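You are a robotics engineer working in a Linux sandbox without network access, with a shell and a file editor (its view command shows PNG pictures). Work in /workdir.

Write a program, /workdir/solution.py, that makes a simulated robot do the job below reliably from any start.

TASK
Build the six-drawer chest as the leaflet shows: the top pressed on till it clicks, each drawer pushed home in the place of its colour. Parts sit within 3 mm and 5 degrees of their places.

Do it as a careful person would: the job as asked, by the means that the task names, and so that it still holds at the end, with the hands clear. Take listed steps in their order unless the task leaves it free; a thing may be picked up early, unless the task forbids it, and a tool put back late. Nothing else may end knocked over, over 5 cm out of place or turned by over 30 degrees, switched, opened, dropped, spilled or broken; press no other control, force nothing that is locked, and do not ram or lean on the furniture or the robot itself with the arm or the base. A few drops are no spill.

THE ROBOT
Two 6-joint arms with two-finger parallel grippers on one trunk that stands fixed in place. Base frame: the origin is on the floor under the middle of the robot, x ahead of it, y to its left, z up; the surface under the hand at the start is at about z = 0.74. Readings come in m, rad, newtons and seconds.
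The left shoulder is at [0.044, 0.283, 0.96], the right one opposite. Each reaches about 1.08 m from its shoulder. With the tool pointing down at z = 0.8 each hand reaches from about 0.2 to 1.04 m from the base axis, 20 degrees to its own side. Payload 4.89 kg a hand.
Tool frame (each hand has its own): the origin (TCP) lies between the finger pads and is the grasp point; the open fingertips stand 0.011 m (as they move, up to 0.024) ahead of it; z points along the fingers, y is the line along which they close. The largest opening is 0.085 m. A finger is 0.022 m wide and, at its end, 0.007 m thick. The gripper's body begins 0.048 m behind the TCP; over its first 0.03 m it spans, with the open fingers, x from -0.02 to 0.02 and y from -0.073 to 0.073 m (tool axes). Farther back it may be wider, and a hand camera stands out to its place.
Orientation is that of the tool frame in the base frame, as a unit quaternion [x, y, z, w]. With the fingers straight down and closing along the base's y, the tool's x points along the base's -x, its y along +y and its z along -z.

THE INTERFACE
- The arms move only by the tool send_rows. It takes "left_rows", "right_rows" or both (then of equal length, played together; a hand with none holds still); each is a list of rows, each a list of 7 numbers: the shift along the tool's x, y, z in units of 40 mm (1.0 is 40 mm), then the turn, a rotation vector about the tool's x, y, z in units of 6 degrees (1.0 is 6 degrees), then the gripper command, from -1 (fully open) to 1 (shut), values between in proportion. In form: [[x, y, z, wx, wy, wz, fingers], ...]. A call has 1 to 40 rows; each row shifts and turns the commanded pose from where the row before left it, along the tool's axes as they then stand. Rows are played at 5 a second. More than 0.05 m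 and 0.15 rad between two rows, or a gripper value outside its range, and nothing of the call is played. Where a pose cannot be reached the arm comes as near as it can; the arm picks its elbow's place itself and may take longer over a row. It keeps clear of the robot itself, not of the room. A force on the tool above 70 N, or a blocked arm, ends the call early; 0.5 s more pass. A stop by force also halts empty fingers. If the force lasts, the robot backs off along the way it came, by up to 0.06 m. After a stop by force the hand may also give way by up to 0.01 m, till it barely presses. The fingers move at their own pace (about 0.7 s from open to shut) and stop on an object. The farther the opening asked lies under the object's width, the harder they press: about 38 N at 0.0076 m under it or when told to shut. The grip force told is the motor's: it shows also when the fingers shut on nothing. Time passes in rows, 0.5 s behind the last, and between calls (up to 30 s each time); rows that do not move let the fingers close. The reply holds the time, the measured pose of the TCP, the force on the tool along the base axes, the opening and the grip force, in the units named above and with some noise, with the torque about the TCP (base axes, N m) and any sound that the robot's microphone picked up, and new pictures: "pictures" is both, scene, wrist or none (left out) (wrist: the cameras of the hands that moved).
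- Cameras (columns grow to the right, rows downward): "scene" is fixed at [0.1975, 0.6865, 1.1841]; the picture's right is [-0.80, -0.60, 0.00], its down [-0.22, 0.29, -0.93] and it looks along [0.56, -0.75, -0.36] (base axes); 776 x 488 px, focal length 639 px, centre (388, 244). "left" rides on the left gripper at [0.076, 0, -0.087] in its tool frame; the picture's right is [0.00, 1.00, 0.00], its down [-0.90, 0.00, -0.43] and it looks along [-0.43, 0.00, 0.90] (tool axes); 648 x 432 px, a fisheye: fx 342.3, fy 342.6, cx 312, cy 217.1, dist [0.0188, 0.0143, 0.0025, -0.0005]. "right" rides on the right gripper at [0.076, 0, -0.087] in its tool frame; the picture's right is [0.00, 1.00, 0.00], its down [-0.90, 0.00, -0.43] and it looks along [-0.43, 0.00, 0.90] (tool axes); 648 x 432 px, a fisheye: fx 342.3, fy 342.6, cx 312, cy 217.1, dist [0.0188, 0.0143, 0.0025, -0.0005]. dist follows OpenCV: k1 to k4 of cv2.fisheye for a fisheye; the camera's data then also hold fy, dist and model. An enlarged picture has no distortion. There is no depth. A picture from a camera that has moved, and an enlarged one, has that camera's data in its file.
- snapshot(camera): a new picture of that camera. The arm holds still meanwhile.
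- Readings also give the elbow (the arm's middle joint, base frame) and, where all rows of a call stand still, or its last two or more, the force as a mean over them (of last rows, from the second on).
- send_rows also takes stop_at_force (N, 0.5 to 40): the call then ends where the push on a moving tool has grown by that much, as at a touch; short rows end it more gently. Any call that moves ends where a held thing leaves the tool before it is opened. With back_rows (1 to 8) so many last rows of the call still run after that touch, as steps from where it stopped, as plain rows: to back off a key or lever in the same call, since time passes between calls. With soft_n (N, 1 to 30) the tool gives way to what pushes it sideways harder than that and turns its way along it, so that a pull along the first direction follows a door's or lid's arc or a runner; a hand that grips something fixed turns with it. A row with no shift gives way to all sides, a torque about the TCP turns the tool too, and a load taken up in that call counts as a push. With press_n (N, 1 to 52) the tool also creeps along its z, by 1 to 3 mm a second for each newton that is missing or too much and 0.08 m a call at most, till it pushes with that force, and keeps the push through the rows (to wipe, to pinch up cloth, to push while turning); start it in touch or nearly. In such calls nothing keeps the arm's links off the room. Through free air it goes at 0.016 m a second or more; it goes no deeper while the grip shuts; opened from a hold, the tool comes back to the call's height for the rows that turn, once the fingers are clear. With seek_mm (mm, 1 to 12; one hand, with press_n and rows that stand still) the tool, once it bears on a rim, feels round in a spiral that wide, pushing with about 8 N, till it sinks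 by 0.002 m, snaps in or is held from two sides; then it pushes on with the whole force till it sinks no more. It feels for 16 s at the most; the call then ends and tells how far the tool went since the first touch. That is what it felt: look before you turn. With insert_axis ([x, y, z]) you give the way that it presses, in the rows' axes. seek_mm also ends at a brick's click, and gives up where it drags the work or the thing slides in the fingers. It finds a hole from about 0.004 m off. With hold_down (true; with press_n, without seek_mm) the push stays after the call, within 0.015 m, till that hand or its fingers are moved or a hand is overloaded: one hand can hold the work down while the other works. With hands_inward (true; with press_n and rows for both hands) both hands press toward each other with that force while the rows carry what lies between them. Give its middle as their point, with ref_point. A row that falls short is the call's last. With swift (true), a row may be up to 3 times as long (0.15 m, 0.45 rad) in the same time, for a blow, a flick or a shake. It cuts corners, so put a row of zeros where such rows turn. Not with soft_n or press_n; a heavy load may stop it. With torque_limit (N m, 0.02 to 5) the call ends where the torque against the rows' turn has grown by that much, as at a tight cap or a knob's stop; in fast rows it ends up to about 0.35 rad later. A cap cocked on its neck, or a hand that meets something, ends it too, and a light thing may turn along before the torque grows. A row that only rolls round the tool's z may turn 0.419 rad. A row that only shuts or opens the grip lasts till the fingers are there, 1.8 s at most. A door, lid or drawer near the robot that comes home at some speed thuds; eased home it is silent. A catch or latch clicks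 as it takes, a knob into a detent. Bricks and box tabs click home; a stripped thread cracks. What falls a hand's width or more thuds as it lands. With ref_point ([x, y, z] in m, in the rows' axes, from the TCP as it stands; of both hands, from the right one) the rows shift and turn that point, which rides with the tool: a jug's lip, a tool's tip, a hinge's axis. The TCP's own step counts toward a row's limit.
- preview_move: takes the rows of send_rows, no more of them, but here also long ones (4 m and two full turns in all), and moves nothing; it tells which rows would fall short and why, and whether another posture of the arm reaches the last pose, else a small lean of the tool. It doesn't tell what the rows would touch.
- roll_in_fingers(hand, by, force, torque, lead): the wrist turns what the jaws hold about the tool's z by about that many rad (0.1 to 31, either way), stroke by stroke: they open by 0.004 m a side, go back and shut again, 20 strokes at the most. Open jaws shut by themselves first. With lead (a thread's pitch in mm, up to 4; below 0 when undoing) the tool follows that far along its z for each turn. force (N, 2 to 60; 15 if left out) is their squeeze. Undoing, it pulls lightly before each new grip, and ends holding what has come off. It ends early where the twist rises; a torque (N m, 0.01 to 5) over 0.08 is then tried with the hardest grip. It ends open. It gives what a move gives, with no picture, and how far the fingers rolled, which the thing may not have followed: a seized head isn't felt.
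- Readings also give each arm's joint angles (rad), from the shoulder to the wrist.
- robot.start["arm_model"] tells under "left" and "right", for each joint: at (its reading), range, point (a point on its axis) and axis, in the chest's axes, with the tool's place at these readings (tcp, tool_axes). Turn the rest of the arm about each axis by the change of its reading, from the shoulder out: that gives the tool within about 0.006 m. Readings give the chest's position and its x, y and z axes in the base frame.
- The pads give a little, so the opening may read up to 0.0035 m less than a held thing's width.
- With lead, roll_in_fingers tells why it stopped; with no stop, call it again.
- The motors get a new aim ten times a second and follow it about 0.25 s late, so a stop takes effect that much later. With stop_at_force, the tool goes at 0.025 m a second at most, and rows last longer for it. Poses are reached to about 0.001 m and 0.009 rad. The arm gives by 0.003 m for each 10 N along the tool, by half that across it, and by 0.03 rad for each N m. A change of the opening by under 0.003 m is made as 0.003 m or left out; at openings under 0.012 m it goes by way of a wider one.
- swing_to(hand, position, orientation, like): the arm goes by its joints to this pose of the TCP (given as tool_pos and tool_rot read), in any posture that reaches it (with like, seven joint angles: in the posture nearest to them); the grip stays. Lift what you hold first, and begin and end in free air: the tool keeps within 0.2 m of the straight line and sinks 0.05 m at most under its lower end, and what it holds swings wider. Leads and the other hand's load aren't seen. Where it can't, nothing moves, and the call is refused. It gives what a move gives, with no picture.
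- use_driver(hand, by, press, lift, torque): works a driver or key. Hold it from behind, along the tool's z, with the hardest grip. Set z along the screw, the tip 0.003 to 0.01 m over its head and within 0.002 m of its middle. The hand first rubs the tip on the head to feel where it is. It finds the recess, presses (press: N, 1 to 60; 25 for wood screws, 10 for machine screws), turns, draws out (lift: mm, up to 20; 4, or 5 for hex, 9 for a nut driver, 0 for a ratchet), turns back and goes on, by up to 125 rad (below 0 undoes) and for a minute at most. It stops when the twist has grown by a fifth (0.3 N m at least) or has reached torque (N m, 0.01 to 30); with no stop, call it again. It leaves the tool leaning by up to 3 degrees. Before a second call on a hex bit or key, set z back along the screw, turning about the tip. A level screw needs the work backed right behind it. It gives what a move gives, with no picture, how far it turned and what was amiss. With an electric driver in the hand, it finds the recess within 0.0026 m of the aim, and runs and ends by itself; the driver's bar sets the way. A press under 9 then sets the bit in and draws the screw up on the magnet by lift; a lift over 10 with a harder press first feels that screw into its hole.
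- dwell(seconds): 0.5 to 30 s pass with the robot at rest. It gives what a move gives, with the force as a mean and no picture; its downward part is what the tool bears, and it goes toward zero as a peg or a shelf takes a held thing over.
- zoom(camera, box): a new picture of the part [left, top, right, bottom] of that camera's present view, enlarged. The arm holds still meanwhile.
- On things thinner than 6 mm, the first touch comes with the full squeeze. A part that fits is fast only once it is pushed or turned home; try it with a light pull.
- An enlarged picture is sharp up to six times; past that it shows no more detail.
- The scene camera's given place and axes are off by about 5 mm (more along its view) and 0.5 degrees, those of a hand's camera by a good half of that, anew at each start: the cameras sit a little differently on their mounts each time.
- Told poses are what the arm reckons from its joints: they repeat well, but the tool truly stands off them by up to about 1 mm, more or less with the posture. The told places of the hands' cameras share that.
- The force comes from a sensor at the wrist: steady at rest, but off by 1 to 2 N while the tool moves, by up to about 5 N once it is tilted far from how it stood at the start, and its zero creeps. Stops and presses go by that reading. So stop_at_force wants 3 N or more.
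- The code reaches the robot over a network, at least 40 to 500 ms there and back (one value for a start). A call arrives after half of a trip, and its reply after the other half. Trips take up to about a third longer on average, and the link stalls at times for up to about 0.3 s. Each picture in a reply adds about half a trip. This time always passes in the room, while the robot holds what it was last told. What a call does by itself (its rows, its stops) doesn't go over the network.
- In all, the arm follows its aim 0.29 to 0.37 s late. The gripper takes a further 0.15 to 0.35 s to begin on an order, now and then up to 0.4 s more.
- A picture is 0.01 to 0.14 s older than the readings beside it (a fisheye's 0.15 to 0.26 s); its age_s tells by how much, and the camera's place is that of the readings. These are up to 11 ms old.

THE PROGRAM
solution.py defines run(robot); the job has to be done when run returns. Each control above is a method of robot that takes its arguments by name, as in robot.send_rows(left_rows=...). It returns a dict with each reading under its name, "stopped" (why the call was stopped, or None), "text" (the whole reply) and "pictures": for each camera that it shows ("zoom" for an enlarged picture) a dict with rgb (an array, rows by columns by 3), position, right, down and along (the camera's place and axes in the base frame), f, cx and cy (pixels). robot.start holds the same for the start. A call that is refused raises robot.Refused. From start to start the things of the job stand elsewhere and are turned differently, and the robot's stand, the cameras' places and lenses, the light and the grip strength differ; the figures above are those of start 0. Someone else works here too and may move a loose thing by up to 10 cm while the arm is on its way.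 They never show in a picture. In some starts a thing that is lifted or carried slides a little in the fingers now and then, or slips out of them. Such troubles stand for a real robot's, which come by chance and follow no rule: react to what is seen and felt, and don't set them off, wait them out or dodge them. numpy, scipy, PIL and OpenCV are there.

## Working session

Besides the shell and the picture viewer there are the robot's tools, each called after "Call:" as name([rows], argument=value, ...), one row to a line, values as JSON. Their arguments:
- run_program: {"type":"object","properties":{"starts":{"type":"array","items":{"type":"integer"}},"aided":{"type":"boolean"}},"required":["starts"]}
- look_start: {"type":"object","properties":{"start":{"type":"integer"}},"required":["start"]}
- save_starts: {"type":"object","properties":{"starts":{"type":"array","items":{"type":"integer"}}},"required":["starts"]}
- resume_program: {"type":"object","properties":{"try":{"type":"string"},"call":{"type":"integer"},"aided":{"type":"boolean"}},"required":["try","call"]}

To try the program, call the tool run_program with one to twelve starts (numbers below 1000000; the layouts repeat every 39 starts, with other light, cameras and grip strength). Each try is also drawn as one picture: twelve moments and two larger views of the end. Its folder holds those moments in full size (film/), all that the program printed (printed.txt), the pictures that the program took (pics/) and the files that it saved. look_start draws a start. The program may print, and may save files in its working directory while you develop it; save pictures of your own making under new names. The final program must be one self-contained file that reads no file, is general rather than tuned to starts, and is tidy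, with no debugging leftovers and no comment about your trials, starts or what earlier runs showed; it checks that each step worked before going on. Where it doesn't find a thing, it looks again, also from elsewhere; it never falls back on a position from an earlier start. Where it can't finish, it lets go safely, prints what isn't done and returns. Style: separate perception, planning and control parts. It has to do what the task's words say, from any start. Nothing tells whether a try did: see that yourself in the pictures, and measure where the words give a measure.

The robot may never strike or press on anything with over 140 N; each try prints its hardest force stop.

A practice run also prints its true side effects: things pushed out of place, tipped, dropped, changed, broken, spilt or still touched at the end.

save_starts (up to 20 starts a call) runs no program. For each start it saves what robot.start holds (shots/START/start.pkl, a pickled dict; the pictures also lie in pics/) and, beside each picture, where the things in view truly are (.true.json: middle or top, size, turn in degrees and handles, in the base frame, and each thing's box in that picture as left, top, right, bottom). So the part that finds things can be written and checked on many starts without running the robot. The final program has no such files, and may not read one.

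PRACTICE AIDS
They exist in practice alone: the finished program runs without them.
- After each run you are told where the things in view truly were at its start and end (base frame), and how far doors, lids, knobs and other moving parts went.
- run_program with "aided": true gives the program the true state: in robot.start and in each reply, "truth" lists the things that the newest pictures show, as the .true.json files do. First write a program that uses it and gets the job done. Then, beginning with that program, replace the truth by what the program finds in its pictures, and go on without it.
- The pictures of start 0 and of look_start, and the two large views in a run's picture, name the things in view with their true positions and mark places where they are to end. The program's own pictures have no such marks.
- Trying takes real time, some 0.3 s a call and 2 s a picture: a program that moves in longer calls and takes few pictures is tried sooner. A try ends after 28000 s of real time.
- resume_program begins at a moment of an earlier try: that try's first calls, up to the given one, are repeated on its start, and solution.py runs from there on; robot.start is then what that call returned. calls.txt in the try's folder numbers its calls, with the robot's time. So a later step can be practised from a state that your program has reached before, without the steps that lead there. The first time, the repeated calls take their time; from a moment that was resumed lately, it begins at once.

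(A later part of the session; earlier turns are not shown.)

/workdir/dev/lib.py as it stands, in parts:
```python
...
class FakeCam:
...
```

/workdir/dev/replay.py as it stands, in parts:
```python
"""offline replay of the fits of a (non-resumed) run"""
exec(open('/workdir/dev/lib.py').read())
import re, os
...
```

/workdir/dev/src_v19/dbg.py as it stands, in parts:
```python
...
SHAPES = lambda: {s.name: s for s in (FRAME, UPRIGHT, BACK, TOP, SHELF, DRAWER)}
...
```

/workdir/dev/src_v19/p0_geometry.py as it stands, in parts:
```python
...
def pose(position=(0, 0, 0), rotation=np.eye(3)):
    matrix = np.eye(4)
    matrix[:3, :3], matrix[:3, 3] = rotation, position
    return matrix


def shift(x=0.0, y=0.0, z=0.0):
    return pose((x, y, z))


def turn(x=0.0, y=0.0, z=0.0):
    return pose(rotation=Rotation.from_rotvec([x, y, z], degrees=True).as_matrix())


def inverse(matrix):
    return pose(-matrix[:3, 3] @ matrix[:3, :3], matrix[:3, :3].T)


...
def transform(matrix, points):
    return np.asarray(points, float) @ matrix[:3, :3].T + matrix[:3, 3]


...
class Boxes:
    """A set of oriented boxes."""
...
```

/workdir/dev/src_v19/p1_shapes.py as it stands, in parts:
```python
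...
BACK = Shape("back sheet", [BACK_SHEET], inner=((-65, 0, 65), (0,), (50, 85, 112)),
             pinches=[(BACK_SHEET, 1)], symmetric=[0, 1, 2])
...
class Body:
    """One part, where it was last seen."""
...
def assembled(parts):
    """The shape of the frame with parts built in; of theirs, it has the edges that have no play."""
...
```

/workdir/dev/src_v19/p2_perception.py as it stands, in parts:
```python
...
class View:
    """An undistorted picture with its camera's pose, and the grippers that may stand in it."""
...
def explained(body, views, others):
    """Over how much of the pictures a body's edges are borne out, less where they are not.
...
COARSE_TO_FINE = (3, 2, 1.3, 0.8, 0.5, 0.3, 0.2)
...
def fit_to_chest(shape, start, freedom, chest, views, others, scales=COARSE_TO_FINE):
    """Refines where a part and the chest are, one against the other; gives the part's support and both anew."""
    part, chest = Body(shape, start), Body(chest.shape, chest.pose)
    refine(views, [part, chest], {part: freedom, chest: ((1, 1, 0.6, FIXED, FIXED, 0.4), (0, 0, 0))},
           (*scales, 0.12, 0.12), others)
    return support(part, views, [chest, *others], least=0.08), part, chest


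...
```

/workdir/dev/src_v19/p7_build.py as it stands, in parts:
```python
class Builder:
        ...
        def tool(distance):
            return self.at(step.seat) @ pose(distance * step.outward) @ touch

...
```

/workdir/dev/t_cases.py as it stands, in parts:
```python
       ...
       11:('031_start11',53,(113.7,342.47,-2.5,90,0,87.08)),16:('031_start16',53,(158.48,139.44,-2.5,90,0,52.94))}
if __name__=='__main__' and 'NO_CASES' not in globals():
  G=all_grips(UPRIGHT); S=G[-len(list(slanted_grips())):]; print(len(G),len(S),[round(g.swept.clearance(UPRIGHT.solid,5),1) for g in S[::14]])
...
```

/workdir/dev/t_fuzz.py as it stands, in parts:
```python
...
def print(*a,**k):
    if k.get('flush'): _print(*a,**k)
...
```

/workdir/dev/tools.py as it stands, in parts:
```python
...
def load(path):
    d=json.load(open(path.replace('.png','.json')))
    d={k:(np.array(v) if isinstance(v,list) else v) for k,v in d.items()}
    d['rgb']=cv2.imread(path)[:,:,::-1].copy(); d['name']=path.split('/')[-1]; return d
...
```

```bash
cd /workdir && cp /tmp/backA.pkl /tmp/backB.pkl dev/ && cat > dev/t_back4.py <<'E'
"""heavy search on the back sheet gauges"""
exec(open('/workdir/dev/lib.py').read())
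def debug_print(*a): pass
def loadg(g):
    vs=[]
    for d in g['views']:
        cam=FakeCam(); cam.mount_error=d['me']; t=d['told']
        v=View(dict(rgb=cv2.imdecode(d['jpg'],1),f=d['focal'],cx=d['centre'][0],cy=d['centre'][1],position=t[:3,3]/1000,right=t[:3,0],down=t[:3,1],along=t[:3,2]),cam,Boxes(*d['B'])); v.tool=d['tool']; vs.append(v)
    parts=[Body(SHAPES()[n],g['frame']@s,seat=s) for n,s in g['parts']]
    return vs,Body(assembled(parts),g['frame'])
def sq(P,tool):
    ih=inverse(tool)@P; n=ih[:3,1]*np.sign(ih[1,1])
    ih=pose(rotation=Rotation.align_vectors([(0,1,0)],[n])[0].as_matrix())@ih
    ih[1,3]-=transform(ih,inverse(ih)[:3,3]*(1,0,1))[1]
    return tool@ih
def inhand(P,tool):
    t=inverse(P)@tool; e=Rotation.from_matrix(t[:3,:3]@turn(y=180-50)[:3,:3].T).as_rotvec(degrees=True)
    return np.r_[t[:3,3],e]
if __name__=='__main__':
  res=[]
  for g in pickle.load(open(sys.argv[1],'rb')):
    vs,chest=loadg(g); tool=vs[0].tool
    if (inverse(g['frame'])@g['got'])[0,3]<30: continue
    def fit(start,scales):
        r,p,b=fit_to_chest(BACK,start,((3,.4,3,.6,4,.6),transform(inverse(start),tool[:3,3])),chest,vs,[],scales)
        return explained(p,vs,[b])+.3*explained(b,vs,[p]),r,p.pose
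    base=fit(g['got'],COARSE_TO_FINE[4:]); s=sq(g['got'],tool); fits=[]
    for x,z in itertools.product((-1.5,0,1.5),repeat=2):
        for P in (s,g['got']): fits.append((*fit(P@shift(x,0,z),COARSE_TO_FINE[4:]),x,z,P is s))
    b=max(fits,key=lambda f:f[0])
    print(g['run'],g['file'][:4],'was %.0f %.2f'%base[:2],inhand(g['got'],tool),'| best %.0f %.2f'%b[:2],inhand(b[2],tool),b[3:],g['after'][9:14],flush=True)
    res.append((g['run'],g['file'],base,fits))
  pickle.dump(res,open(sys.argv[1].replace('.pkl','_res.pkl'),'wb'))
E
export OMP_NUM_THREADS=1; time (python3 dev/t_back4.py /tmp/backA.pkl > /tmp/A.txt &  python3 dev/t_back4.py /tmp/backB.pkl > /tmp/B.txt; wait); cat /tmp/A.txt /tmp/B.txt | sed 's/  */ /g; s/_start/ /'
```

```text
029 80 d019 was 132 0.88 [ 32.22 -0.5 121.04 0.02 -0.44 -179.82] | best 132 0.88 [ 32.28 -0.39 121.05 0.03 -0.44 -179.84] (0, 0, False) 
029 80 d020 was 132 0.93 [ 31.46 -1.09 122.27 0.15 -0.02 -179.82] | best 133 0.93 [ 31.95 -0.83 121.75 0.11 -0.14 -179.73] (-1.5, 0, False) False
029 80 d021 was 137 0.93 [ 31.84 -0.67 121.46 0.12 -0.21 -179.82] | best 137 0.93 [ 31.88 -0.56 121.45 0.12 -0.22 -179.83] (0, -1.5, False) 
029 80 d022 was 132 0.93 [ 32.15 -0.66 121.46 0.07 -0.24 -179.84] | best 132 0.93 [ 32.17 -0.58 121.46 0.07 -0.23 -179.84] (-1.5, 0, False) True 
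029 81 d021 was 127 0.89 [ 33.19 0.42 122.3 -0.68 0.63 179.93] | best 129 0.89 [ 33.13 0.09 122.34 -0.69 0.59 179.94] (0, 1.5, True) 
029 81 d022 was 144 0.89 [ 33.05 0.53 122.63 -0.81 0.25 179.89] | best 148 0.90 [ 33.21 0.42 122.49 -0.82 0.36 179.91] (1.5, -1.5, False) True 
029 82 d019 was 149 0.95 [ 30.28 0.53 121.25 -0.05 -0.67 -179.69] | best 149 0.95 [ 30.29 0.44 121.31 -0.05 -0.64 -179.71] (-1.5, 0, False) 
029 82 d020 was 144 0.94 [ 30.13 0.38 121.43 0.11 -0.54 -179.69] | best 144 0.94 [ 30.14 0.22 121.44 0.11 -0.51 -179.68] (-1.5, 0, True) True 
029 87 d019 was 143 0.95 [ 32.28 0.29 121.2 -0.17 -0.43 -179.65] | best 147 0.95 [ 32.22 0.17 121.21 -0.17 -0.37 -179.62] (0, 1.5, True) 
029 87 d020 was 133 0.96 [ 32.3 0.1 121.34 -0.13 -0.39 -179.62] | best 134 0.96 [ 32.28 0.14 121.45 -0.12 -0.26 -179.59] (0, 1.5, False) True 
029 88 d019 was 138 0.89 [ 30.95 0.1 121.35 -0.35 -0.54 -179.91] | best 141 0.90 [ 30.86 -0.15 121.41 -0.35 -0.53 -179.87] (0, 0, True) 
029 88 d020 was 145 0.95 [ 30.92 0.06 121.46 -0.32 -0.55 -179.91] | best 145 0.95 [ 31.02 0.04 121.29 -0.37 -0.57 -179.94] (0, 0, False) True 
029 89 d019 was 120 0.86 [ 32.42 -0.19 123.32 -0.49 0.02 179.93] | best 147 0.91 [ 32.19 -0.31 122.82 -0.93 -0.21 179.98] (1.5, 1.5, False) 
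029 89 d020 was 148 0.88 [ 31.7 -0.13 123.23 -0.68 0.15 179.95] | best 152 0.89 [ 31.27 -0.24 123.46 -0.76 -0.04 180. ] (-1.5, -1.5, True) True 
029 90 d019 was 108 0.82 [ 33.46 0.08 122.19 -0.1 -0.03 179.4 ] | best 128 0.87 [ 33.28 -0.06 120.84 -0.18 -0.01 179.43] (1.5, 1.5, True) 
029 90 d020 was 101 0.84 [ 32.93 0.09 121.75 -0.22 -0.17 179.38] | best 115 0.85 [ 32.96 0.03 120.07 -0.29 -0.1 179.4 ] (0, 1.5, True) False
029 90 d021 was 107 0.85 [ 33.38 -0.15 122.36 -0.35 -0.34 179.42] | best 108 0.85 [ 33.05 -0.2 122.02 -0.31 -0.29 179.41] (0, 1.5, False) 
029 90 d022 was 103 0.84 [ 33.3 -0.39 122.68 -0.41 -0.41 179.47] | best 104 0.84 [ 33.14 -0.19 122.14 -0.25 -0.28 179.43] (0, 0, True) False
029 90 d023 was 105 0.84 [ 32.94 -0.06 122.15 -0.39 -0.22 179.38] | best 118 0.86 [ 33.34 0.02 120.52 -0.37 -0.1 179.4 ] (0, 1.5, True) 
029 90 d024 was 114 0.92 [ 32.94 -0.21 122.17 -0.33 -0.31 179.42] | best 116 0.92 [ 32.42 -0.43 122.32 0.05 0.02 179.55] (0, 0, True) False
029 90 d025 was 113 0.85 [ 32.54 -0.31 121.99 0.02 0.34 179.84] | best 113 0.77 [ 34.7 -0.3 122. -0.35 -0.29 -179.9 ] (-1.5, 0, False) 
029 90 d026 was 106 0.83 [ 32.93 -0.06 121.86 -0.38 -0.21 179.37] | best 120 0.85 [ 32.92 0.01 120.28 -0.45 -0.12 179.39] (1.5, 1.5, True) True 
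029 91 d019 was 147 0.94 [ 34.03 -0.01 121.43 -0.36 -0.67 -179.91] | best 147 0.94 [ 34.06 0.07 121.44 -0.35 -0.72 -179.94] (0, -1.5, True) 
029 91 d020 was 142 0.95 [ 34.2 0.21 121.19 -0.44 -0.81 -179.92] | best 142 0.95 [ 34.2 0.23 121.17 -0.44 -0.81 -179.92] (0, 1.5, False) True 
029 92 d019 was 139 0.95 [ 32.48 -0.09 121.7 -0.07 -0.24 -179.63] | best 140 0.95 [ 32.36 -0.29 121.84 -0.13 -0.2 -179.74] (-1.5, 0, False) 
029 92 d020 was 145 0.95 [ 31.88 -0.52 122.13 0. -0.09 -179.72] | best 145 0.95 [ 32.9 -0.25 121.65 0.06 -0.33 -179.73] (-1.5, 0, False) False
029 92 d021 was 143 0.95 [ 32.86 -0.23 121.62 0.02 -0.33 -179.74] | best 144 0.95 [ 32.9 -0.1 121.65 0.04 -0.32 -179.75] (-1.5, -1.5, False) 
029 92 d022 was 143 0.94 [ 32.9 -0.17 121.58 0.02 -0.37 -179.77] | best 144 0.94 [ 32.84 -0.1 121.61 0.05 -0.3 -179.76] (0, 1.5, False) True 
029 93 d020 was 143 0.92 [ 31.73 -0.43 121.78 -0.36 -0.42 -179.92] | best 143 0.92 [ 31.71 -0.42 121.82 -0.37 -0.43 -179.91] (0, -1.5, False) 
029 93 d021 was 130 0.89 [ 32.06 -0.36 121.37 -0.42 -0.59 -179.97] | best 133 0.89 [ 31.91 -0.16 121.37 -0.39 -0.55 -179.96] (-1.5, 1.5, True) False
029 93 d022 was 142 0.90 [ 31.93 -0.33 121.36 -0.65 -0.58 -179.9 ] | best 142 0.90 [ 31.97 -0.31 121.37 -0.66 -0.57 -179.91] (-1.5, -1.5, False) 
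029 93 d023 was 135 0.91 [ 31.41 -0.47 121.4 -0.62 -0.39 -179.82] | best 138 0.92 [ 31.38 -0.51 121.43 -0.62 -0.38 -179.81] (1.5, -1.5, False) False
029 93 d024 was 145 0.91 [ 31.99 -0.42 121.49 -0.64 -0.58 -179.89] | best 146 0.91 [ 32.01 -0.35 121.5 -0.64 -0.58 -179.9 ] (0, -1.5, False) 
029 93 d025 was 141 0.90 [ 31.17 -0.23 121.67 -0.55 -0.36 -179.82] | best 141 0.90 [ 31.2 -0.34 121.64 -0.57 -0.35 -179.82] (0, 0, False) False
029 93 d026 was 139 0.90 [ 31.92 -0.34 121.47 -0.7 -0.57 -179.91] | best 139 0.90 [ 31.94 -0.17 121.41 -0.7 -0.59 -179.93] (-1.5, 0, True) 
029 93 d027 was 132 0.88 [ 31.38 -0.48 121.92 -0.69 -0.35 -179.79] | best 137 0.89 [ 31.41 -0.51 121.79 -0.73 -0.47 -179.83] (1.5, -1.5, False) False
029 93 d028 was 138 0.89 [ 31.39 -0.56 121.61 -0.72 -0.36 -179.84] | best 138 0.89 [ 31.5 -0.25 121.55 -0.72 -0.38 -179.87] (-1.5, 1.5, True) 
029 93 d029 was 83 0.77 [ 30.7 -0.28 121.76 -0.72 -0.35 -179.77] | best 91 0.65 [ 29.79 -0.16 121.04 -1.14 -0.61 -179.47] (1.5, 0, False) True 
036 18 d013 was 136 0.86 [ 34.6 0.37 121.74 0.69 -0.05 179.74] | best 149 0.88 [ 34.33 0.09 120.87 0.38 -0.27 179.78] (0, 1.5, True) 
036 18 d014 was 120 0.85 [ 36.26 0.9 121.13 0.21 -0.37 178.68] | best 136 0.82 [ 34.3 0.18 120.55 0.35 -0.25 179.79] (1.5, 1.5, True) False
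036 18 d015 was 116 0.86 [ 35.96 1. 121.6 -1.33 -0.38 178.69] | best 127 0.81 [ 34.17 0.08 121.09 -1.14 -0.3 179.81] (1.5, 1.5, True) 
036 18 d016 was 113 0.84 [ 35.99 1.04 121.71 -1.45 -0.36 178.68] | best 134 0.81 [ 34.19 0.07 121.03 -1.09 -0.3 179.85] (1.5, 1.5, True) False
036 18 d017 was 115 0.83 [ 35.92 1.18 121.95 -3.22 -0.31 178.66] | best 132 0.86 [ 33.61 0.05 122.21 -3.32 -0.42 179.85] (1.5, 1.5, True) 
036 18 d018 was 114 0.82 [ 35.98 1.05 122. -3.26 -0.28 178.64] | best 129 0.85 [ 33.65 -0.04 122.26 -3.38 -0.44 179.89] (1.5, 1.5, True) False
036 18 d019 was 120 0.81 [ 35.91 1.25 121.96 -3.21 -0.28 178.63] | best 126 0.85 [ 33.69 0.01 122.21 -3.28 -0.44 179.89] (1.5, 1.5, True) 
036 18 d020 was 100 0.73 [ 35.78 0.86 122.49 -3.43 -0.38 178.67] | best 126 0.84 [ 33.62 -0.09 122.26 -3.31 -0.37 179.91] (1.5, 1.5, True) False
036 18 d021 was 102 0.76 [ 35.97 1.49 122.04 -5.37 -0.04 178.48] | best 151 0.86 [ 33.37 0.09 122.49 5.41 0.24 -179.9 ] (1.5, 0, True) 
036 18 d022 was 92 0.76 [ 36.07 1.51 121.91 -5.32 -0.05 178.47] | best 146 0.85 [ 33.43 0.03 122.57 5.4 0.35 -179.91] (1.5, 0, True) False
036 18 d023 was 98 0.77 [ 35.81 1.55 121.96 -5.3 -0.14 178.5 ] | best 148 0.84 [ 33.46 0.08 122.38 -5.29 -0.31 179.89] (1.5, 0, True) 
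036 18 d024 was 93 0.77 [ 36. 1.47 122.04 -5.19 -0.03 178.5 ] | best 147 0.85 [ 33.41 0.06 122.47 -5.28 -0.29 179.91] (1.5, 0, True) False
036 18 d025 was 92 0.72 [ 36.22 1.44 122.06 -5.17 0.08 178.49] | best 143 0.86 [ 33.43 -0.01 122.6 5.25 0.27 -179.89] (1.5, 1.5, True) 
036 18 d031 was 127 0.88 [ 33.16 0.42 122.26 0.62 0.02 179.83] | best 146 0.89 [ 32.81 0.33 121.27 0.29 -0.22 179.87] (1.5, 1.5, False) 
036 18 d032 was 119 0.78 [ 32.3 0.16 122.08 0.02 -0.39 179.94] | best 128 0.79 [ 32.8 0.07 121.41 0.44 -0.28 179.94] (1.5, 1.5, True) True 
030 20 d019 was 141 0.93 [ 30.51 -0.15 121.12 -0.14 -0.5 -179.76] | best 144 0.94 [ 30.52 -0.11 121.11 -0.14 -0.49 -179.77] (0, 0, True) 
030 20 d020 was 133 0.95 [ 30.5 -0.41 121.38 -0.05 -0.43 -179.73] | best 137 0.96 [ 30.63 -0.15 121.16 -0.1 -0.46 -179.78] (-1.5, 0, True) False
030 20 d021 was 132 0.94 [ 30.76 -0.22 121.33 0.01 -0.71 -179.58] | best 138 0.94 [ 30.66 -0.18 121.29 0.01 -0.71 -179.57] (1.5, 1.5, True) 
030 20 d022 was 135 0.96 [ 30.61 -0.23 121.44 -0. -0.61 -179.54] | best 139 0.96 [ 30.79 -0.07 121.15 -0.08 -0.68 -179.61] (-1.5, -1.5, True) True 
030 21 d019 was 121 0.85 [ 34.23 0.2 119.61 0.21 -0.09 179.39] | best 128 0.80 [ 35.1 -0.03 120.56 -0.95 -0.47 -179.38] (-1.5, 0, True) 
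030 21 d020 was 118 0.82 [ 32.01 0.19 119.95 -0.64 -0.38 -179.55] | best 132 0.88 [ 32.02 0.27 119.94 -0.67 -0.38 -179.52] (-1.5, -1.5, False) True 
030 22 d019 was 138 0.89 [ 31.9 0.48 121.51 -0.41 -0.38 -179.79] | best 140 0.89 [ 31.88 0.26 121.54 -0.42 -0.36 -179.79] (0, 1.5, False) 
030 22 d020 was 129 0.87 [ 31.67 0.15 121.53 -0.33 -0.33 -179.72] | best 129 0.87 [ 31.89 0.03 121.43 -0.36 -0.33 -179.74] (-1.5, -1.5, True) True 
030 23 d019 was 129 0.91 [ 32.37 0.34 120.84 0.51 0.43 179.91] | best 131 0.92 [ 31.54 -0.47 121.94 0.43 0.03 179.91] (-1.5, -1.5, True) 
030 23 d020 was 133 0.91 [ 32.4 0.07 120.69 0.53 0.36 179.98] | best 137 0.92 [ 32.39 -0.01 120.73 0.52 0.34 179.99] (-1.5, -1.5, True) True 
030 24 d019 was 130 0.93 [ 32.64 0.29 120.98 0.09 -0.52 -179.92] | best 132 0.94 [ 33.73 0.07 121.45 -0.11 0.66 179.9 ] (1.5, -1.5, True) 
030 24 d020 was 144 0.97 [ 32.35 0.41 121.14 0.22 -0.32 -179.88] | best 145 0.96 [ 32.38 0.28 121.12 0.21 -0.31 -179.86] (-1.5, 1.5, False) False
030 24 d021 was 153 0.96 [ 32.5 0.18 121.12 0.09 -0.67 -179.64] | best 154 0.97 [ 32.52 0.23 121.19 0.11 -0.66 -179.64] (-1.5, -1.5, False) 
030 24 d022 was 144 0.96 [ 32.62 0.21 121.17 0.11 -0.6 -179.63] | best 149 0.97 [ 32.64 0.21 121.21 0.12 -0.59 -179.63] (-1.5, 1.5, False) True 
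030 25 d019 was 114 0.86 [ 32.37 0.35 119.77 -0.65 0.13 179.96] | best 133 0.81 [ 32.41 0.29 119.85 -0.66 0.13 179.97] (-1.5, 1.5, False) 
030 25 d020 was 126 0.88 [ 33.16 0.1 121.62 0.39 -0.89 -179.91] | best 126 0.88 [ 32.98 -0.03 121.51 0.29 -0.75 -179.79] (0, 0, False) True 
030 26 d019 was 146 0.92 [ 31.48 -0.41 120.87 0.2 -0.31 -179.87] | best 146 0.92 [ 31.43 -0.59 120.91 0.2 -0.29 -179.86] (0, -1.5, False) 
030 26 d020 was 140 0.93 [ 31.51 -0.72 120.93 0.19 -0.26 -179.81] | best 141 0.93 [ 31.52 -0.74 120.9 0.19 -0.26 -179.81] (0, 1.5, False) True 
030 27 d019 was 157 0.98 [ 31.51 -0.63 121.8 -0.79 -0.38 -179.72] | best 159 0.98 [ 31.52 -0.53 121.74 -0.79 -0.39 -179.74] (0, 1.5, False) 
030 27 d020 was 117 0.89 [ 32.23 -0.34 121.61 0.65 0.23 179.78] | best 150 0.88 [ 31.73 -0.26 120.25 0.31 -0.03 179.78] (0, 1.5, False) True 
030 28 d019 was 134 0.94 [ 31.78 -0.2 121.13 -0.25 -0.6 -179.95] | best 134 0.94 [ 31.68 -0.24 121.18 -0.26 -0.58 -179.9 ] (0, 0, False) 
030 28 d020 was 114 0.82 [ 31.72 -0.15 119.63 -0.2 -0.09 179.82] | best 121 0.81 [ 31.58 -0.23 120.42 0.19 0.27 -179.96] (1.5, 1.5, True) False
030 28 d021 was 111 0.86 [ 31.55 -0.23 120.8 -0.25 -0.55 -179.9 ] | best 118 0.79 [ 31.4 -0.18 121.21 -0.16 -0.5 -179.81] (-1.5, -1.5, True) 
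030 28 d022 was 111 0.89 [ 31.41 -0.44 121.34 -0.34 -0.53 -179.85] | best 130 0.81 [ 31.32 -0.05 120.54 -0.25 -0.61 -179.93] (1.5, 1.5, True) False
030 28 d023 was 121 0.84 [ 31.23 -0.26 119.31 0.38 0.23 -179.95] | best 124 0.85 [ 31.2 -0.25 119.44 0.34 0.43 -179.88] (-1.5, 0, True) 
030 28 d024 was 100 0.89 [ 31.07 -0.16 120.95 -0.23 -0.49 -179.87] | best 130 0.92 [ 30.62 -0.26 121.21 -0.01 -0.27 -179.73] (1.5, -1.5, False) True 
031 7 d022 was 157 0.94 [ 31.53 -0.21 120.7 -0.34 -0.35 -179.67] | best 157 0.94 [ 31.57 -0.06 120.69 -0.36 -0.35 -179.68] (-1.5, -1.5, True) 
031 7 d023 was 146 0.97 [ 31.59 -0.15 120.6 -0.32 -0.32 -179.69] | best 147 0.97 [ 31.32 0. 120.56 -0.3 -0.33 -179.68] (1.5, 1.5, True) 
031 7 d029 was 149 0.91 [ 31.76 -0.9 122.42 -0.26 0. -179.88] | best 149 0.91 [ 32.29 -0.53 121.13 -0.31 -0.14 -179.81] (-1.5, 0, False) 
031 7 d030 was 140 0.92 [ 32.09 -0.17 120.78 -0.32 -0.17 -179.81] | best 141 0.93 [ 32.07 -0.08 120.84 -0.29 -0.18 -179.79] (-1.5, -1.5, False) False
031 7 d031 was 143 0.93 [ 32.22 -0.28 120.96 -0.29 -0.2 -179.76] | best 143 0.93 [ 32.2 -0.22 121.02 -0.28 -0.2 -179.75] (-1.5, -1.5, False) 
031 7 d032 was 139 0.93 [ 32.33 -0.17 121.05 -0.36 -0.22 -179.8 ] | best 142 0.93 [ 32.01 -0.11 121.11 -0.32 -0.22 -179.77] (0, -1.5, False) False
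031 7 d033 was 140 0.92 [ 32.14 -0.03 120.9 -0.22 -0.44 -179.6 ] | best 141 0.92 [ 32.16 -0.1 121.01 -0.21 -0.42 -179.58] (0, -1.5, False) 
031 7 d034 was 144 0.93 [ 32.61 -0.13 120.98 -0.26 -0.39 -179.62] | best 144 0.92 [ 32.65 -0.08 121. -0.25 -0.38 -179.63] (-1.5, -1.5, False) False
031 7 d035 was 139 0.92 [ 32.3 -0.04 121.07 -0.29 -0.3 -179.71] | best 141 0.92 [ 32.15 -0.1 121.1 -0.27 -0.27 -179.7 ] (-1.5, -1.5, True) 
031 7 d036 was 138 0.93 [ 32.46 -0.12 120.98 -0.31 -0.27 -179.74] | best 140 0.93 [ 32.47 -0.04 121.01 -0.3 -0.28 -179.74] (0, -1.5, True) False
031 7 d037 was 140 0.92 [ 32.4 0.01 120.85 -0.6 -0.21 -179.86] | best 140 0.92 [ 32.38 -0.07 120.93 -0.58 -0.2 -179.86] (-1.5, -1.5, True) 
031 7 d038 was 126 0.91 [ 33.16 -0.31 122.37 -0.47 -0.05 -179.89] | best 143 0.91 [ 32.59 0.01 121.03 -0.59 -0.18 -179.85] (0, 0, True) False
031 7 d039 was 139 0.93 [ 32.19 -0.15 121.02 -0.56 -0.2 -179.75] | best 139 0.93 [ 32.12 -0.11 121. -0.56 -0.2 -179.74] (0, -1.5, False) 
031 7 d040 was 148 0.93 [ 32.28 -0.19 120.97 -0.57 -0.2 -179.77] | best 148 0.93 [ 32.28 -0.08 121. -0.56 -0.21 -179.77] (-1.5, -1.5, False) False
031 7 d041 was 146 0.93 [ 32.16 -0.23 121.02 -0.61 -0.22 -179.76] | best 147 0.93 [ 32.12 -0.15 121.06 -0.59 -0.22 -179.74] (1.5, -1.5, False) 
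031 7 d047 was 142 0.90 [ 30.5 -0.78 122.63 -0.02 -0.22 -179.7 ] | best 143 0.90 [ 31.28 -0.03 121.39 -0.09 -0.45 -179.66] (-1.5, 1.5, True) 
031 7 d048 was 145 0.93 [ 31.04 0. 121.34 -0.09 -0.38 -179.64] | best 146 0.93 [ 31.06 0.09 121.38 -0.08 -0.39 -179.66] (-1.5, -1.5, False) False
031 7 d049 was 142 0.91 [ 31.17 0.06 121.52 -0.11 -0.35 -179.74] | best 142 0.93 [ 31.15 0.05 121.66 -0.06 -0.33 -179.72] (0, -1.5, True) 
031 7 d050 was 132 0.93 [ 31.26 -0.13 121.36 -0.1 -0.33 -179.72] | best 139 0.92 [ 31.42 -0.03 121.1 -0.17 -0.36 -179.77] (-1.5, 1.5, True) False
031 7 d051 was 141 0.92 [ 31.25 0.06 121.26 -0.33 -0.21 -179.86] | best 142 0.92 [ 31.26 0.01 121.34 -0.31 -0.2 -179.85] (-1.5, -1.5, False) 
031 7 d052 was 140 0.92 [ 31.06 -0.12 121.59 -0.26 -0.15 -179.8 ] | best 140 0.92 [ 31.12 -0.08 121.48 -0.27 -0.17 -179.82] (-1.5, 1.5, True) False
031 7 d053 was 136 0.92 [ 31.47 -0.15 121.27 -0.98 -0.22 -179.88] | best 140 0.93 [ 31.49 -0.14 121.31 -0.96 -0.2 -179.87] (-1.5, 1.5, False) 
031 7 d054 was 134 0.92 [ 31.57 -0.18 121.23 -0.98 -0.18 -179.85] | best 136 0.92 [ 31.7 -0.03 120.97 -1.05 -0.21 -179.9 ] (-1.5, 1.5, True) False
031 7 d055 was 144 0.92 [ 31.28 -0.1 121.3 -1. -0.21 -179.83] | best 144 0.93 [ 31.31 -0.1 121.36 -0.99 -0.22 -179.81] (-1.5, -1.5, False) 
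031 7 d056 was 140 0.92 [ 31.38 -0.18 121.43 -0.97 -0.17 -179.79] | best 142 0.92 [ 31.51 -0.1 121.36 -0.97 -0.19 -179.81] (-1.5, 0, True) True 
real	2m29.732s
user	4m48.190s
sys	0m0.819s
```

```bash
cd /workdir && for r in 031_start7; do echo == $r; awk '/STEP the back/{f=1} /STEP the top/{f=0} f' runs/$r/log.txt | grep "threaded\|TROUBLE\|seat\|gauge" | sed 's/^\[ *[0-9]*\] //; s/moved ([^)]*)//' | cut -c1-130; done; grep "frame\|mounts\|felt" runs/031_start7/log.txt | head -8 | cut -c1-200;  grep "threaded" runs/031_start7/log.txt | head -3
```

```text
== 031_start7
  gauge back sheet 0.88  frame (866.12 -69.69 751.38 | 0.00 0.00 -0.10)
  gauge back sheet 0.94  frame (866.42 -69.67 751.31 | 0.00 0.00 -0.06)
  gauge back sheet 0.94  frame (866.34 -69.09 751.58 | 0.00 0.00 -0.28)
  gauge back sheet 0.97  frame (866.47 -69.23 751.28 | 0.00 0.00 -0.25)
TROUBLE the back sheet slipped out of the right hand
  gauge back sheet 0.99  frame (866.79 -69.61 751.36 | 0.00 0.00 -0.00)
  gauge back sheet 0.9  frame (866.07 -69.50 751.19 | 0.00 0.00 -0.23)
  gauge back sheet 0.92  frame (864.73 -68.81 751.75 | 0.00 0.00 0.13)
  gauge back sheet 0.92  frame (866.58 -69.60 751.46 | 0.00 0.00 -0.38)
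  threaded False [[-76.17, -0.55, 2.23], [74.79, -0.7, -1.21]] [ 1.  -0.3  0.7]
  gauge back sheet 0.92  frame (866.46 -69.39 751.42 | 0.00 0.00 -0.35)
  gauge back sheet 0.92  frame (866.54 -69.15 751.48 | 0.00 0.00 -0.34)
  threaded False [[-75.95, 0.79, -1.32], [75.03, 0.49, -3.78]] [1.4 0.  0.9]
  gauge back sheet 0.91  frame (866.21 -69.51 751.45 | 0.00 0.00 -0.36)
  gauge back sheet 0.92  frame (866.51 -69.15 751.25 | 0.00 0.00 -0.33)
  threaded False [[-75.63, -0.48, 2.18], [75.33, -0.51, -0.91]] [ 1.  -0.2  0.9]
  gauge back sheet 0.91  frame (866.27 -69.44 751.50 | 0.00 0.00 -0.36)
  gauge back sheet 0.92  frame (866.43 -69.20 751.30 | 0.00 0.00 -0.32)
  threaded False [[-76.18, -0.58, 1.72], [74.79, -0.59, -1.34]] [ 1.2 -0.9  0.6]
  gauge back sheet 0.92  frame (866.27 -69.46 751.45 | 0.00 0.00 -0.37)
  gauge back sheet 0.91  frame (865.74 -67.75 750.84 | 0.00 0.00 -0.19)
  threaded False [[-76.2, 0.74, 1.28], [74.76, 0.64, -1.99]] [1.4 0.1 2.8]
  gauge back sheet 0.93  frame (866.50 -69.36 751.46 | 0.00 0.00 -0.37)
  gauge back sheet 0.92  frame (866.63 -69.52 751.53 | 0.00 0.00 -0.35)
  threaded False [[-76.55, -0.39, 1.83], [74.42, -0.73, -1.37]] [ 1.  -0.2  1.1]
  gauge back sheet 0.92  frame (866.52 -69.38 751.47 | 0.00 0.00 -0.35)
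TROUBLE the back sheet does not go into its grooves
  gauge back sheet 0.88  frame (865.94 -70.38 750.81 | 0.00 0.00 -0.25)
  gauge back sheet 0.88  frame (866.12 -69.69 751.38 | 0.00 0.00 -0.10)
  gauge back sheet 0.86  frame (866.12 -69.69 751.38 | 0.00 0.00 -0.10)
  gauge back sheet 0.89  frame (866.55 -69.64 751.28 | 0.00 0.00 -0.15)
  gauge back sheet 0.91  frame (864.80 -69.02 751.75 | 0.00 0.00 0.14)
  gauge back sheet 0.92  frame (866.80 -69.70 751.56 | 0.00 0.00 -0.41)
  threaded False [[-76.48, -0.58, 2.61], [74.49, -0.24, -0.7]] [ 1.1 -0.3  1. ]
  gauge back sheet 0.91  frame (866.75 -69.48 751.50 | 0.00 0.00 -0.35)
  gauge back sheet 0.92  frame (866.47 -69.45 751.35 | 0.00 0.00 -0.37)
  threaded False [[-75.57, 0.14, 1.91], [75.4, 0.06, -1.1]] [ 1.2 -0.2  0.4]
  gauge back sheet 0.91  frame (866.55 -69.38 751.35 | 0.00 0.00 -0.35)
  gauge back sheet 0.91  frame (866.37 -69.37 751.42 | 0.00 0.00 -0.41)
  threaded False [[-76.45, 1.01, -0.1], [74.51, 1.06, -3.54]] [ 1.1 -0.6 -0.8]
  gauge back sheet 0.91  frame (866.57 -69.53 751.42 | 0.00 0.00 -0.35)
  gauge back sheet 0.92  frame (866.58 -69.60 751.38 | 0.00 0.00 -0.35)
  threaded False [[-76.62, -0.11, 2.58], [74.33, -0.4, -1.19]] [ 1.5 -0.4  0.6]
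  gauge back sheet 0.92  frame (866.58 -69.39 751.40 | 0.00 0.00 -0.34)
  gauge back sheet 0.91  frame (866.37 -69.64 751.52 | 0.00 0.00 -0.39)
  threaded True [[-75.56, 0.88, -19.46], [75.44, 0.93, -18.92]] [ 0.94 -0.68 -1.13]
  seat back sheet 1.0 (-0.23 -0.38 -0.84 | 0.06 0.04 -0.05) frame (866.44 -69.79 751.37 | 0.00 0.00 -0.17)
[  16]   candidate frame (869.16 -69.10 751.96 | 0.00 0.00 0.08) 0.71
[  75] frame (866.29 -69.60 753.33 | 0.00 0.00 -0.08) [np.float64(0.66), np.float64(0.86), np.float64(0.93), np.float64(0.91), np.float64(0.61), np.float64(0.85), np.float64(0.94), np.float64(0.83)]
[  75] mounts ['(-0.84 2.32 2.62 | 0.16 -0.16 0.00)', '(0.29 -1.94 -3.39 | -0.09 -0.10 0.17)']
[  92] felt left True -2.49 [-0.44  0.56  0.08]
[ 112] felt right True -1.39 [-2.39 -2.63  1.26]
[ 132] frame (866.12 -69.69 751.38 | 0.00 0.00 -0.10) [np.float64(0.67), np.float64(0.86), np.float64(0.93), np.float64(0.91), np.float64(0.61), np.float64(0.85), np.float64(0.94), np.float64(0.83)]
[ 132] mounts ['(-0.90 0.69 3.65 | 0.16 -0.17 0.01)', '(0.33 -3.51 -2.32 | -0.08 -0.10 0.18)']
[ 225]   gauge upright 0.94 moved (-1.62 -0.15 -0.74 | -0.18 1.22 -0.18) frame (867.09 -69.57 751.36 | 0.00 0.00 -0.19)
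[ 262]   threaded True [[-49.93, 0.19, -20.01], [50.07, -0.09, -20.58]] [-2.66 -2.81  0.44]
[ 705]   threaded True [[-49.51, -0.64, -19.54], [50.49, -0.37, -19.53]] [-2.65 -2.54  0.39]
[ 789]   threaded True [[-49.39, -0.02, -19.84], [50.61, -0.21, -19.6]] [-0.56  0.66 -0.82]
```

View /workdir/runs/031_start7/d034_gauge_back_sheet.jpg

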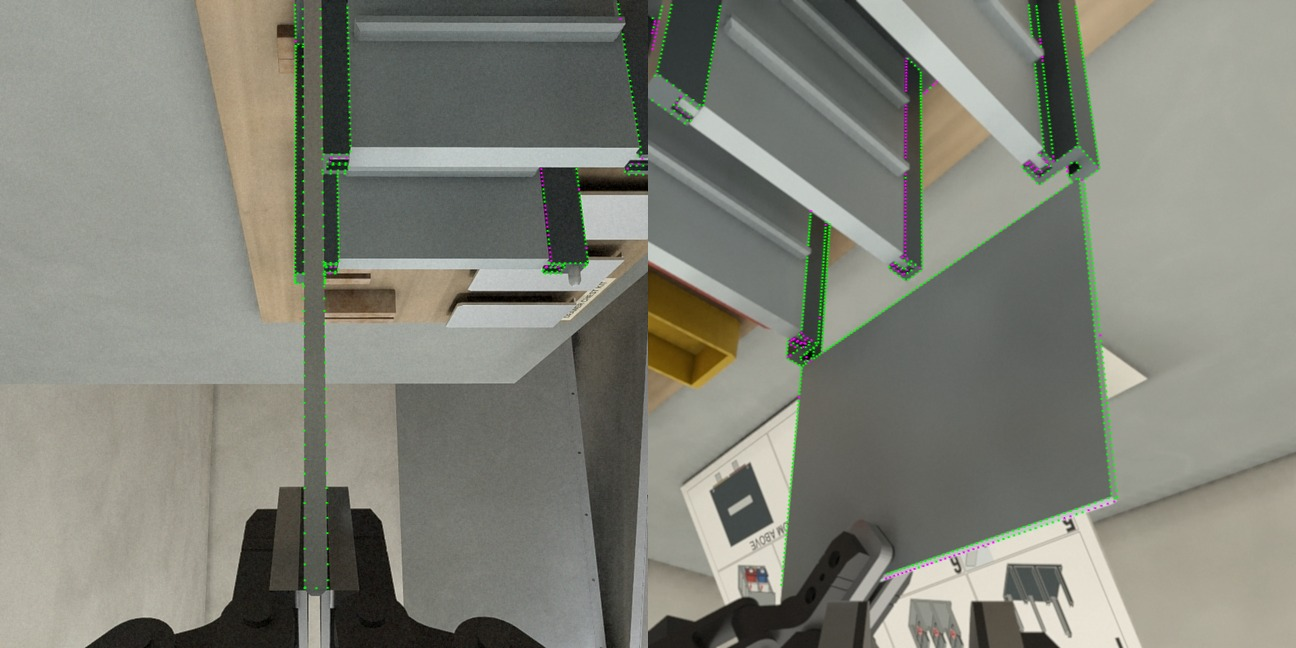

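```bash
cd /workdir && cat dev/edit.py; grep -n "squared\|fit_held" -r src dev/*.py | grep -v "^dev/solution\|^dev/base" ; grep -n "class Grip" -A48 src/p3_planning.py
```

```text
def sub(path, old, new, count=1):
    path='/workdir/src/'+path if not path.startswith('/') else path
    s=open(path).read(); assert s.count(old)>=1, (path, old[:80]); open(path,'w').write(s.replace(old,new,count))
def between(path, first, last, new):
    path='/workdir/src/'+path if not path.startswith('/') else path
    s=open(path).read(); a=s.index(first); b=s.index(last,a) if last else len(s); open(path,'w').write(s[:a]+new+s[b:])
src/p6_handle.py:293:        rating = fit_held(seen, arm.tool, arm.grip.outward, chest, views, scene.loose(part))
src/p4_control.py:136:        part.pose = squared(part.pose, self.tool, grip)
src/p2_perception.py:403:def fit_held(part, tool, outward, chest, views, others):
src/p3_planning.py:478:def squared(part_pose, tool, grip):
dev/t_held2.py:18:            r=fit_held(b,tool,out,chest,views,[])
dev/t_rib3.py:7:        b=Body(UPRIGHT,g['expected']); chest=g['scene'].chest(); r=fit_held(b,g['views'][0].tool,outward_of(g),chest,g['views'],[])
345:class Grip:
346-    """A way to hold a part.
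347-
348-    It has the tool's pose relative to the part, the part's width between the pads, the opening
349-    before the grasp, the direction, in the part's axes, that the hand comes from, a merit that
350-    is less than 1 where other grips hold better, and how far the fingers may stop off the width.
351-    """
352-    tool: np.ndarray
353-    width: float
354-    opening: float
355-    outward: tuple = (0, 0, 1)
356-    merit: float = 1.0
357-    doubt: float = 4.0
358-
359-    def approach(self, *distances):
360-        """The tool's poses, relative to the part, at these distances from the grip."""
361-        return [pose(distance * np.array(self.outward)) @ self.tool for distance in distances]
362-
363-    def turned(self, motion):
364-        return Grip(motion @ self.tool, self.width, self.opening, motion[:3, :3] @ self.outward)
365-
366-    @functools.cached_property
367-    def swept(self):
368-        """The space that the gripper takes, relative to the part, as it closes in and grips."""
369-        opened = gripper_boxes(self.opening)
370-        return Boxes.joined([gripper_boxes(self.width).at(self.tool), *map(opened.at, self.approach(0, 20, HOVER))])
371-
372-
373-UPRIGHT_GRIP = Grip(tool_pose((0, 0, 113), 0, 45), 9, 32)
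374-# The back sheet leaves its rack held by one end of its upper edge, and goes into the frame held by the other.
375-BACK_GRIPS = Grip(tool_pose((-45, 0, 120), 0, 45), 3, 32), Grip(tool_pose((33, 0, 120), 180, 50), 3, 32)
376-TOP_GRIPS = [Grip(tool_pose((-1.4, 0, 37), yaw, pitch), 14, 45) for yaw in (-90, 90) for pitch in (0, 12, 24)]
377-# Across the front end, with the fingertips just clear of the board: for a shelf on its riser, and for one beside it.
378-SHELF_GRIPS = [Grip(tool_pose((5, 0, z), 0, 35), 55.2, opening, merit=merit)
379-               for z, opening, merit in ((14.5, 68, 1.0), (20, 68, 0.1), (20, 62, 0.1))]
380-
381-
382-def drawer_grip(along, yaw, pitch, opening=66):
383-    return Grip(tool_pose((along, 0, 30), yaw, pitch), 53.8, opening)
384-
385-
386-def drawer_grips():
387-    """The ways to hold a drawer only to move it: across its body, else by one wall."""
388-    across = [drawer_grip(along, yaw, pitch, opening) for along, yaw, pitch, opening
389-              in itertools.product((25, 55, 90), (0, 180), (0, 15, 30), (68, 61))]
390-    by_side = [Grip(tool_pose((55, side * 25.65, 36), yaw, pitch), 2.5, 16)
391-               for side, yaw, pitch in itertools.product((-1, 1), (0, 180), (0, 20))]
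392-    by_back = [Grip(tool_pose((109, 0, 36), yaw, pitch), 6, 20) for yaw, pitch in itertools.product((-90, 90), (0, 15))]
393-    return across, by_side + by_back
```

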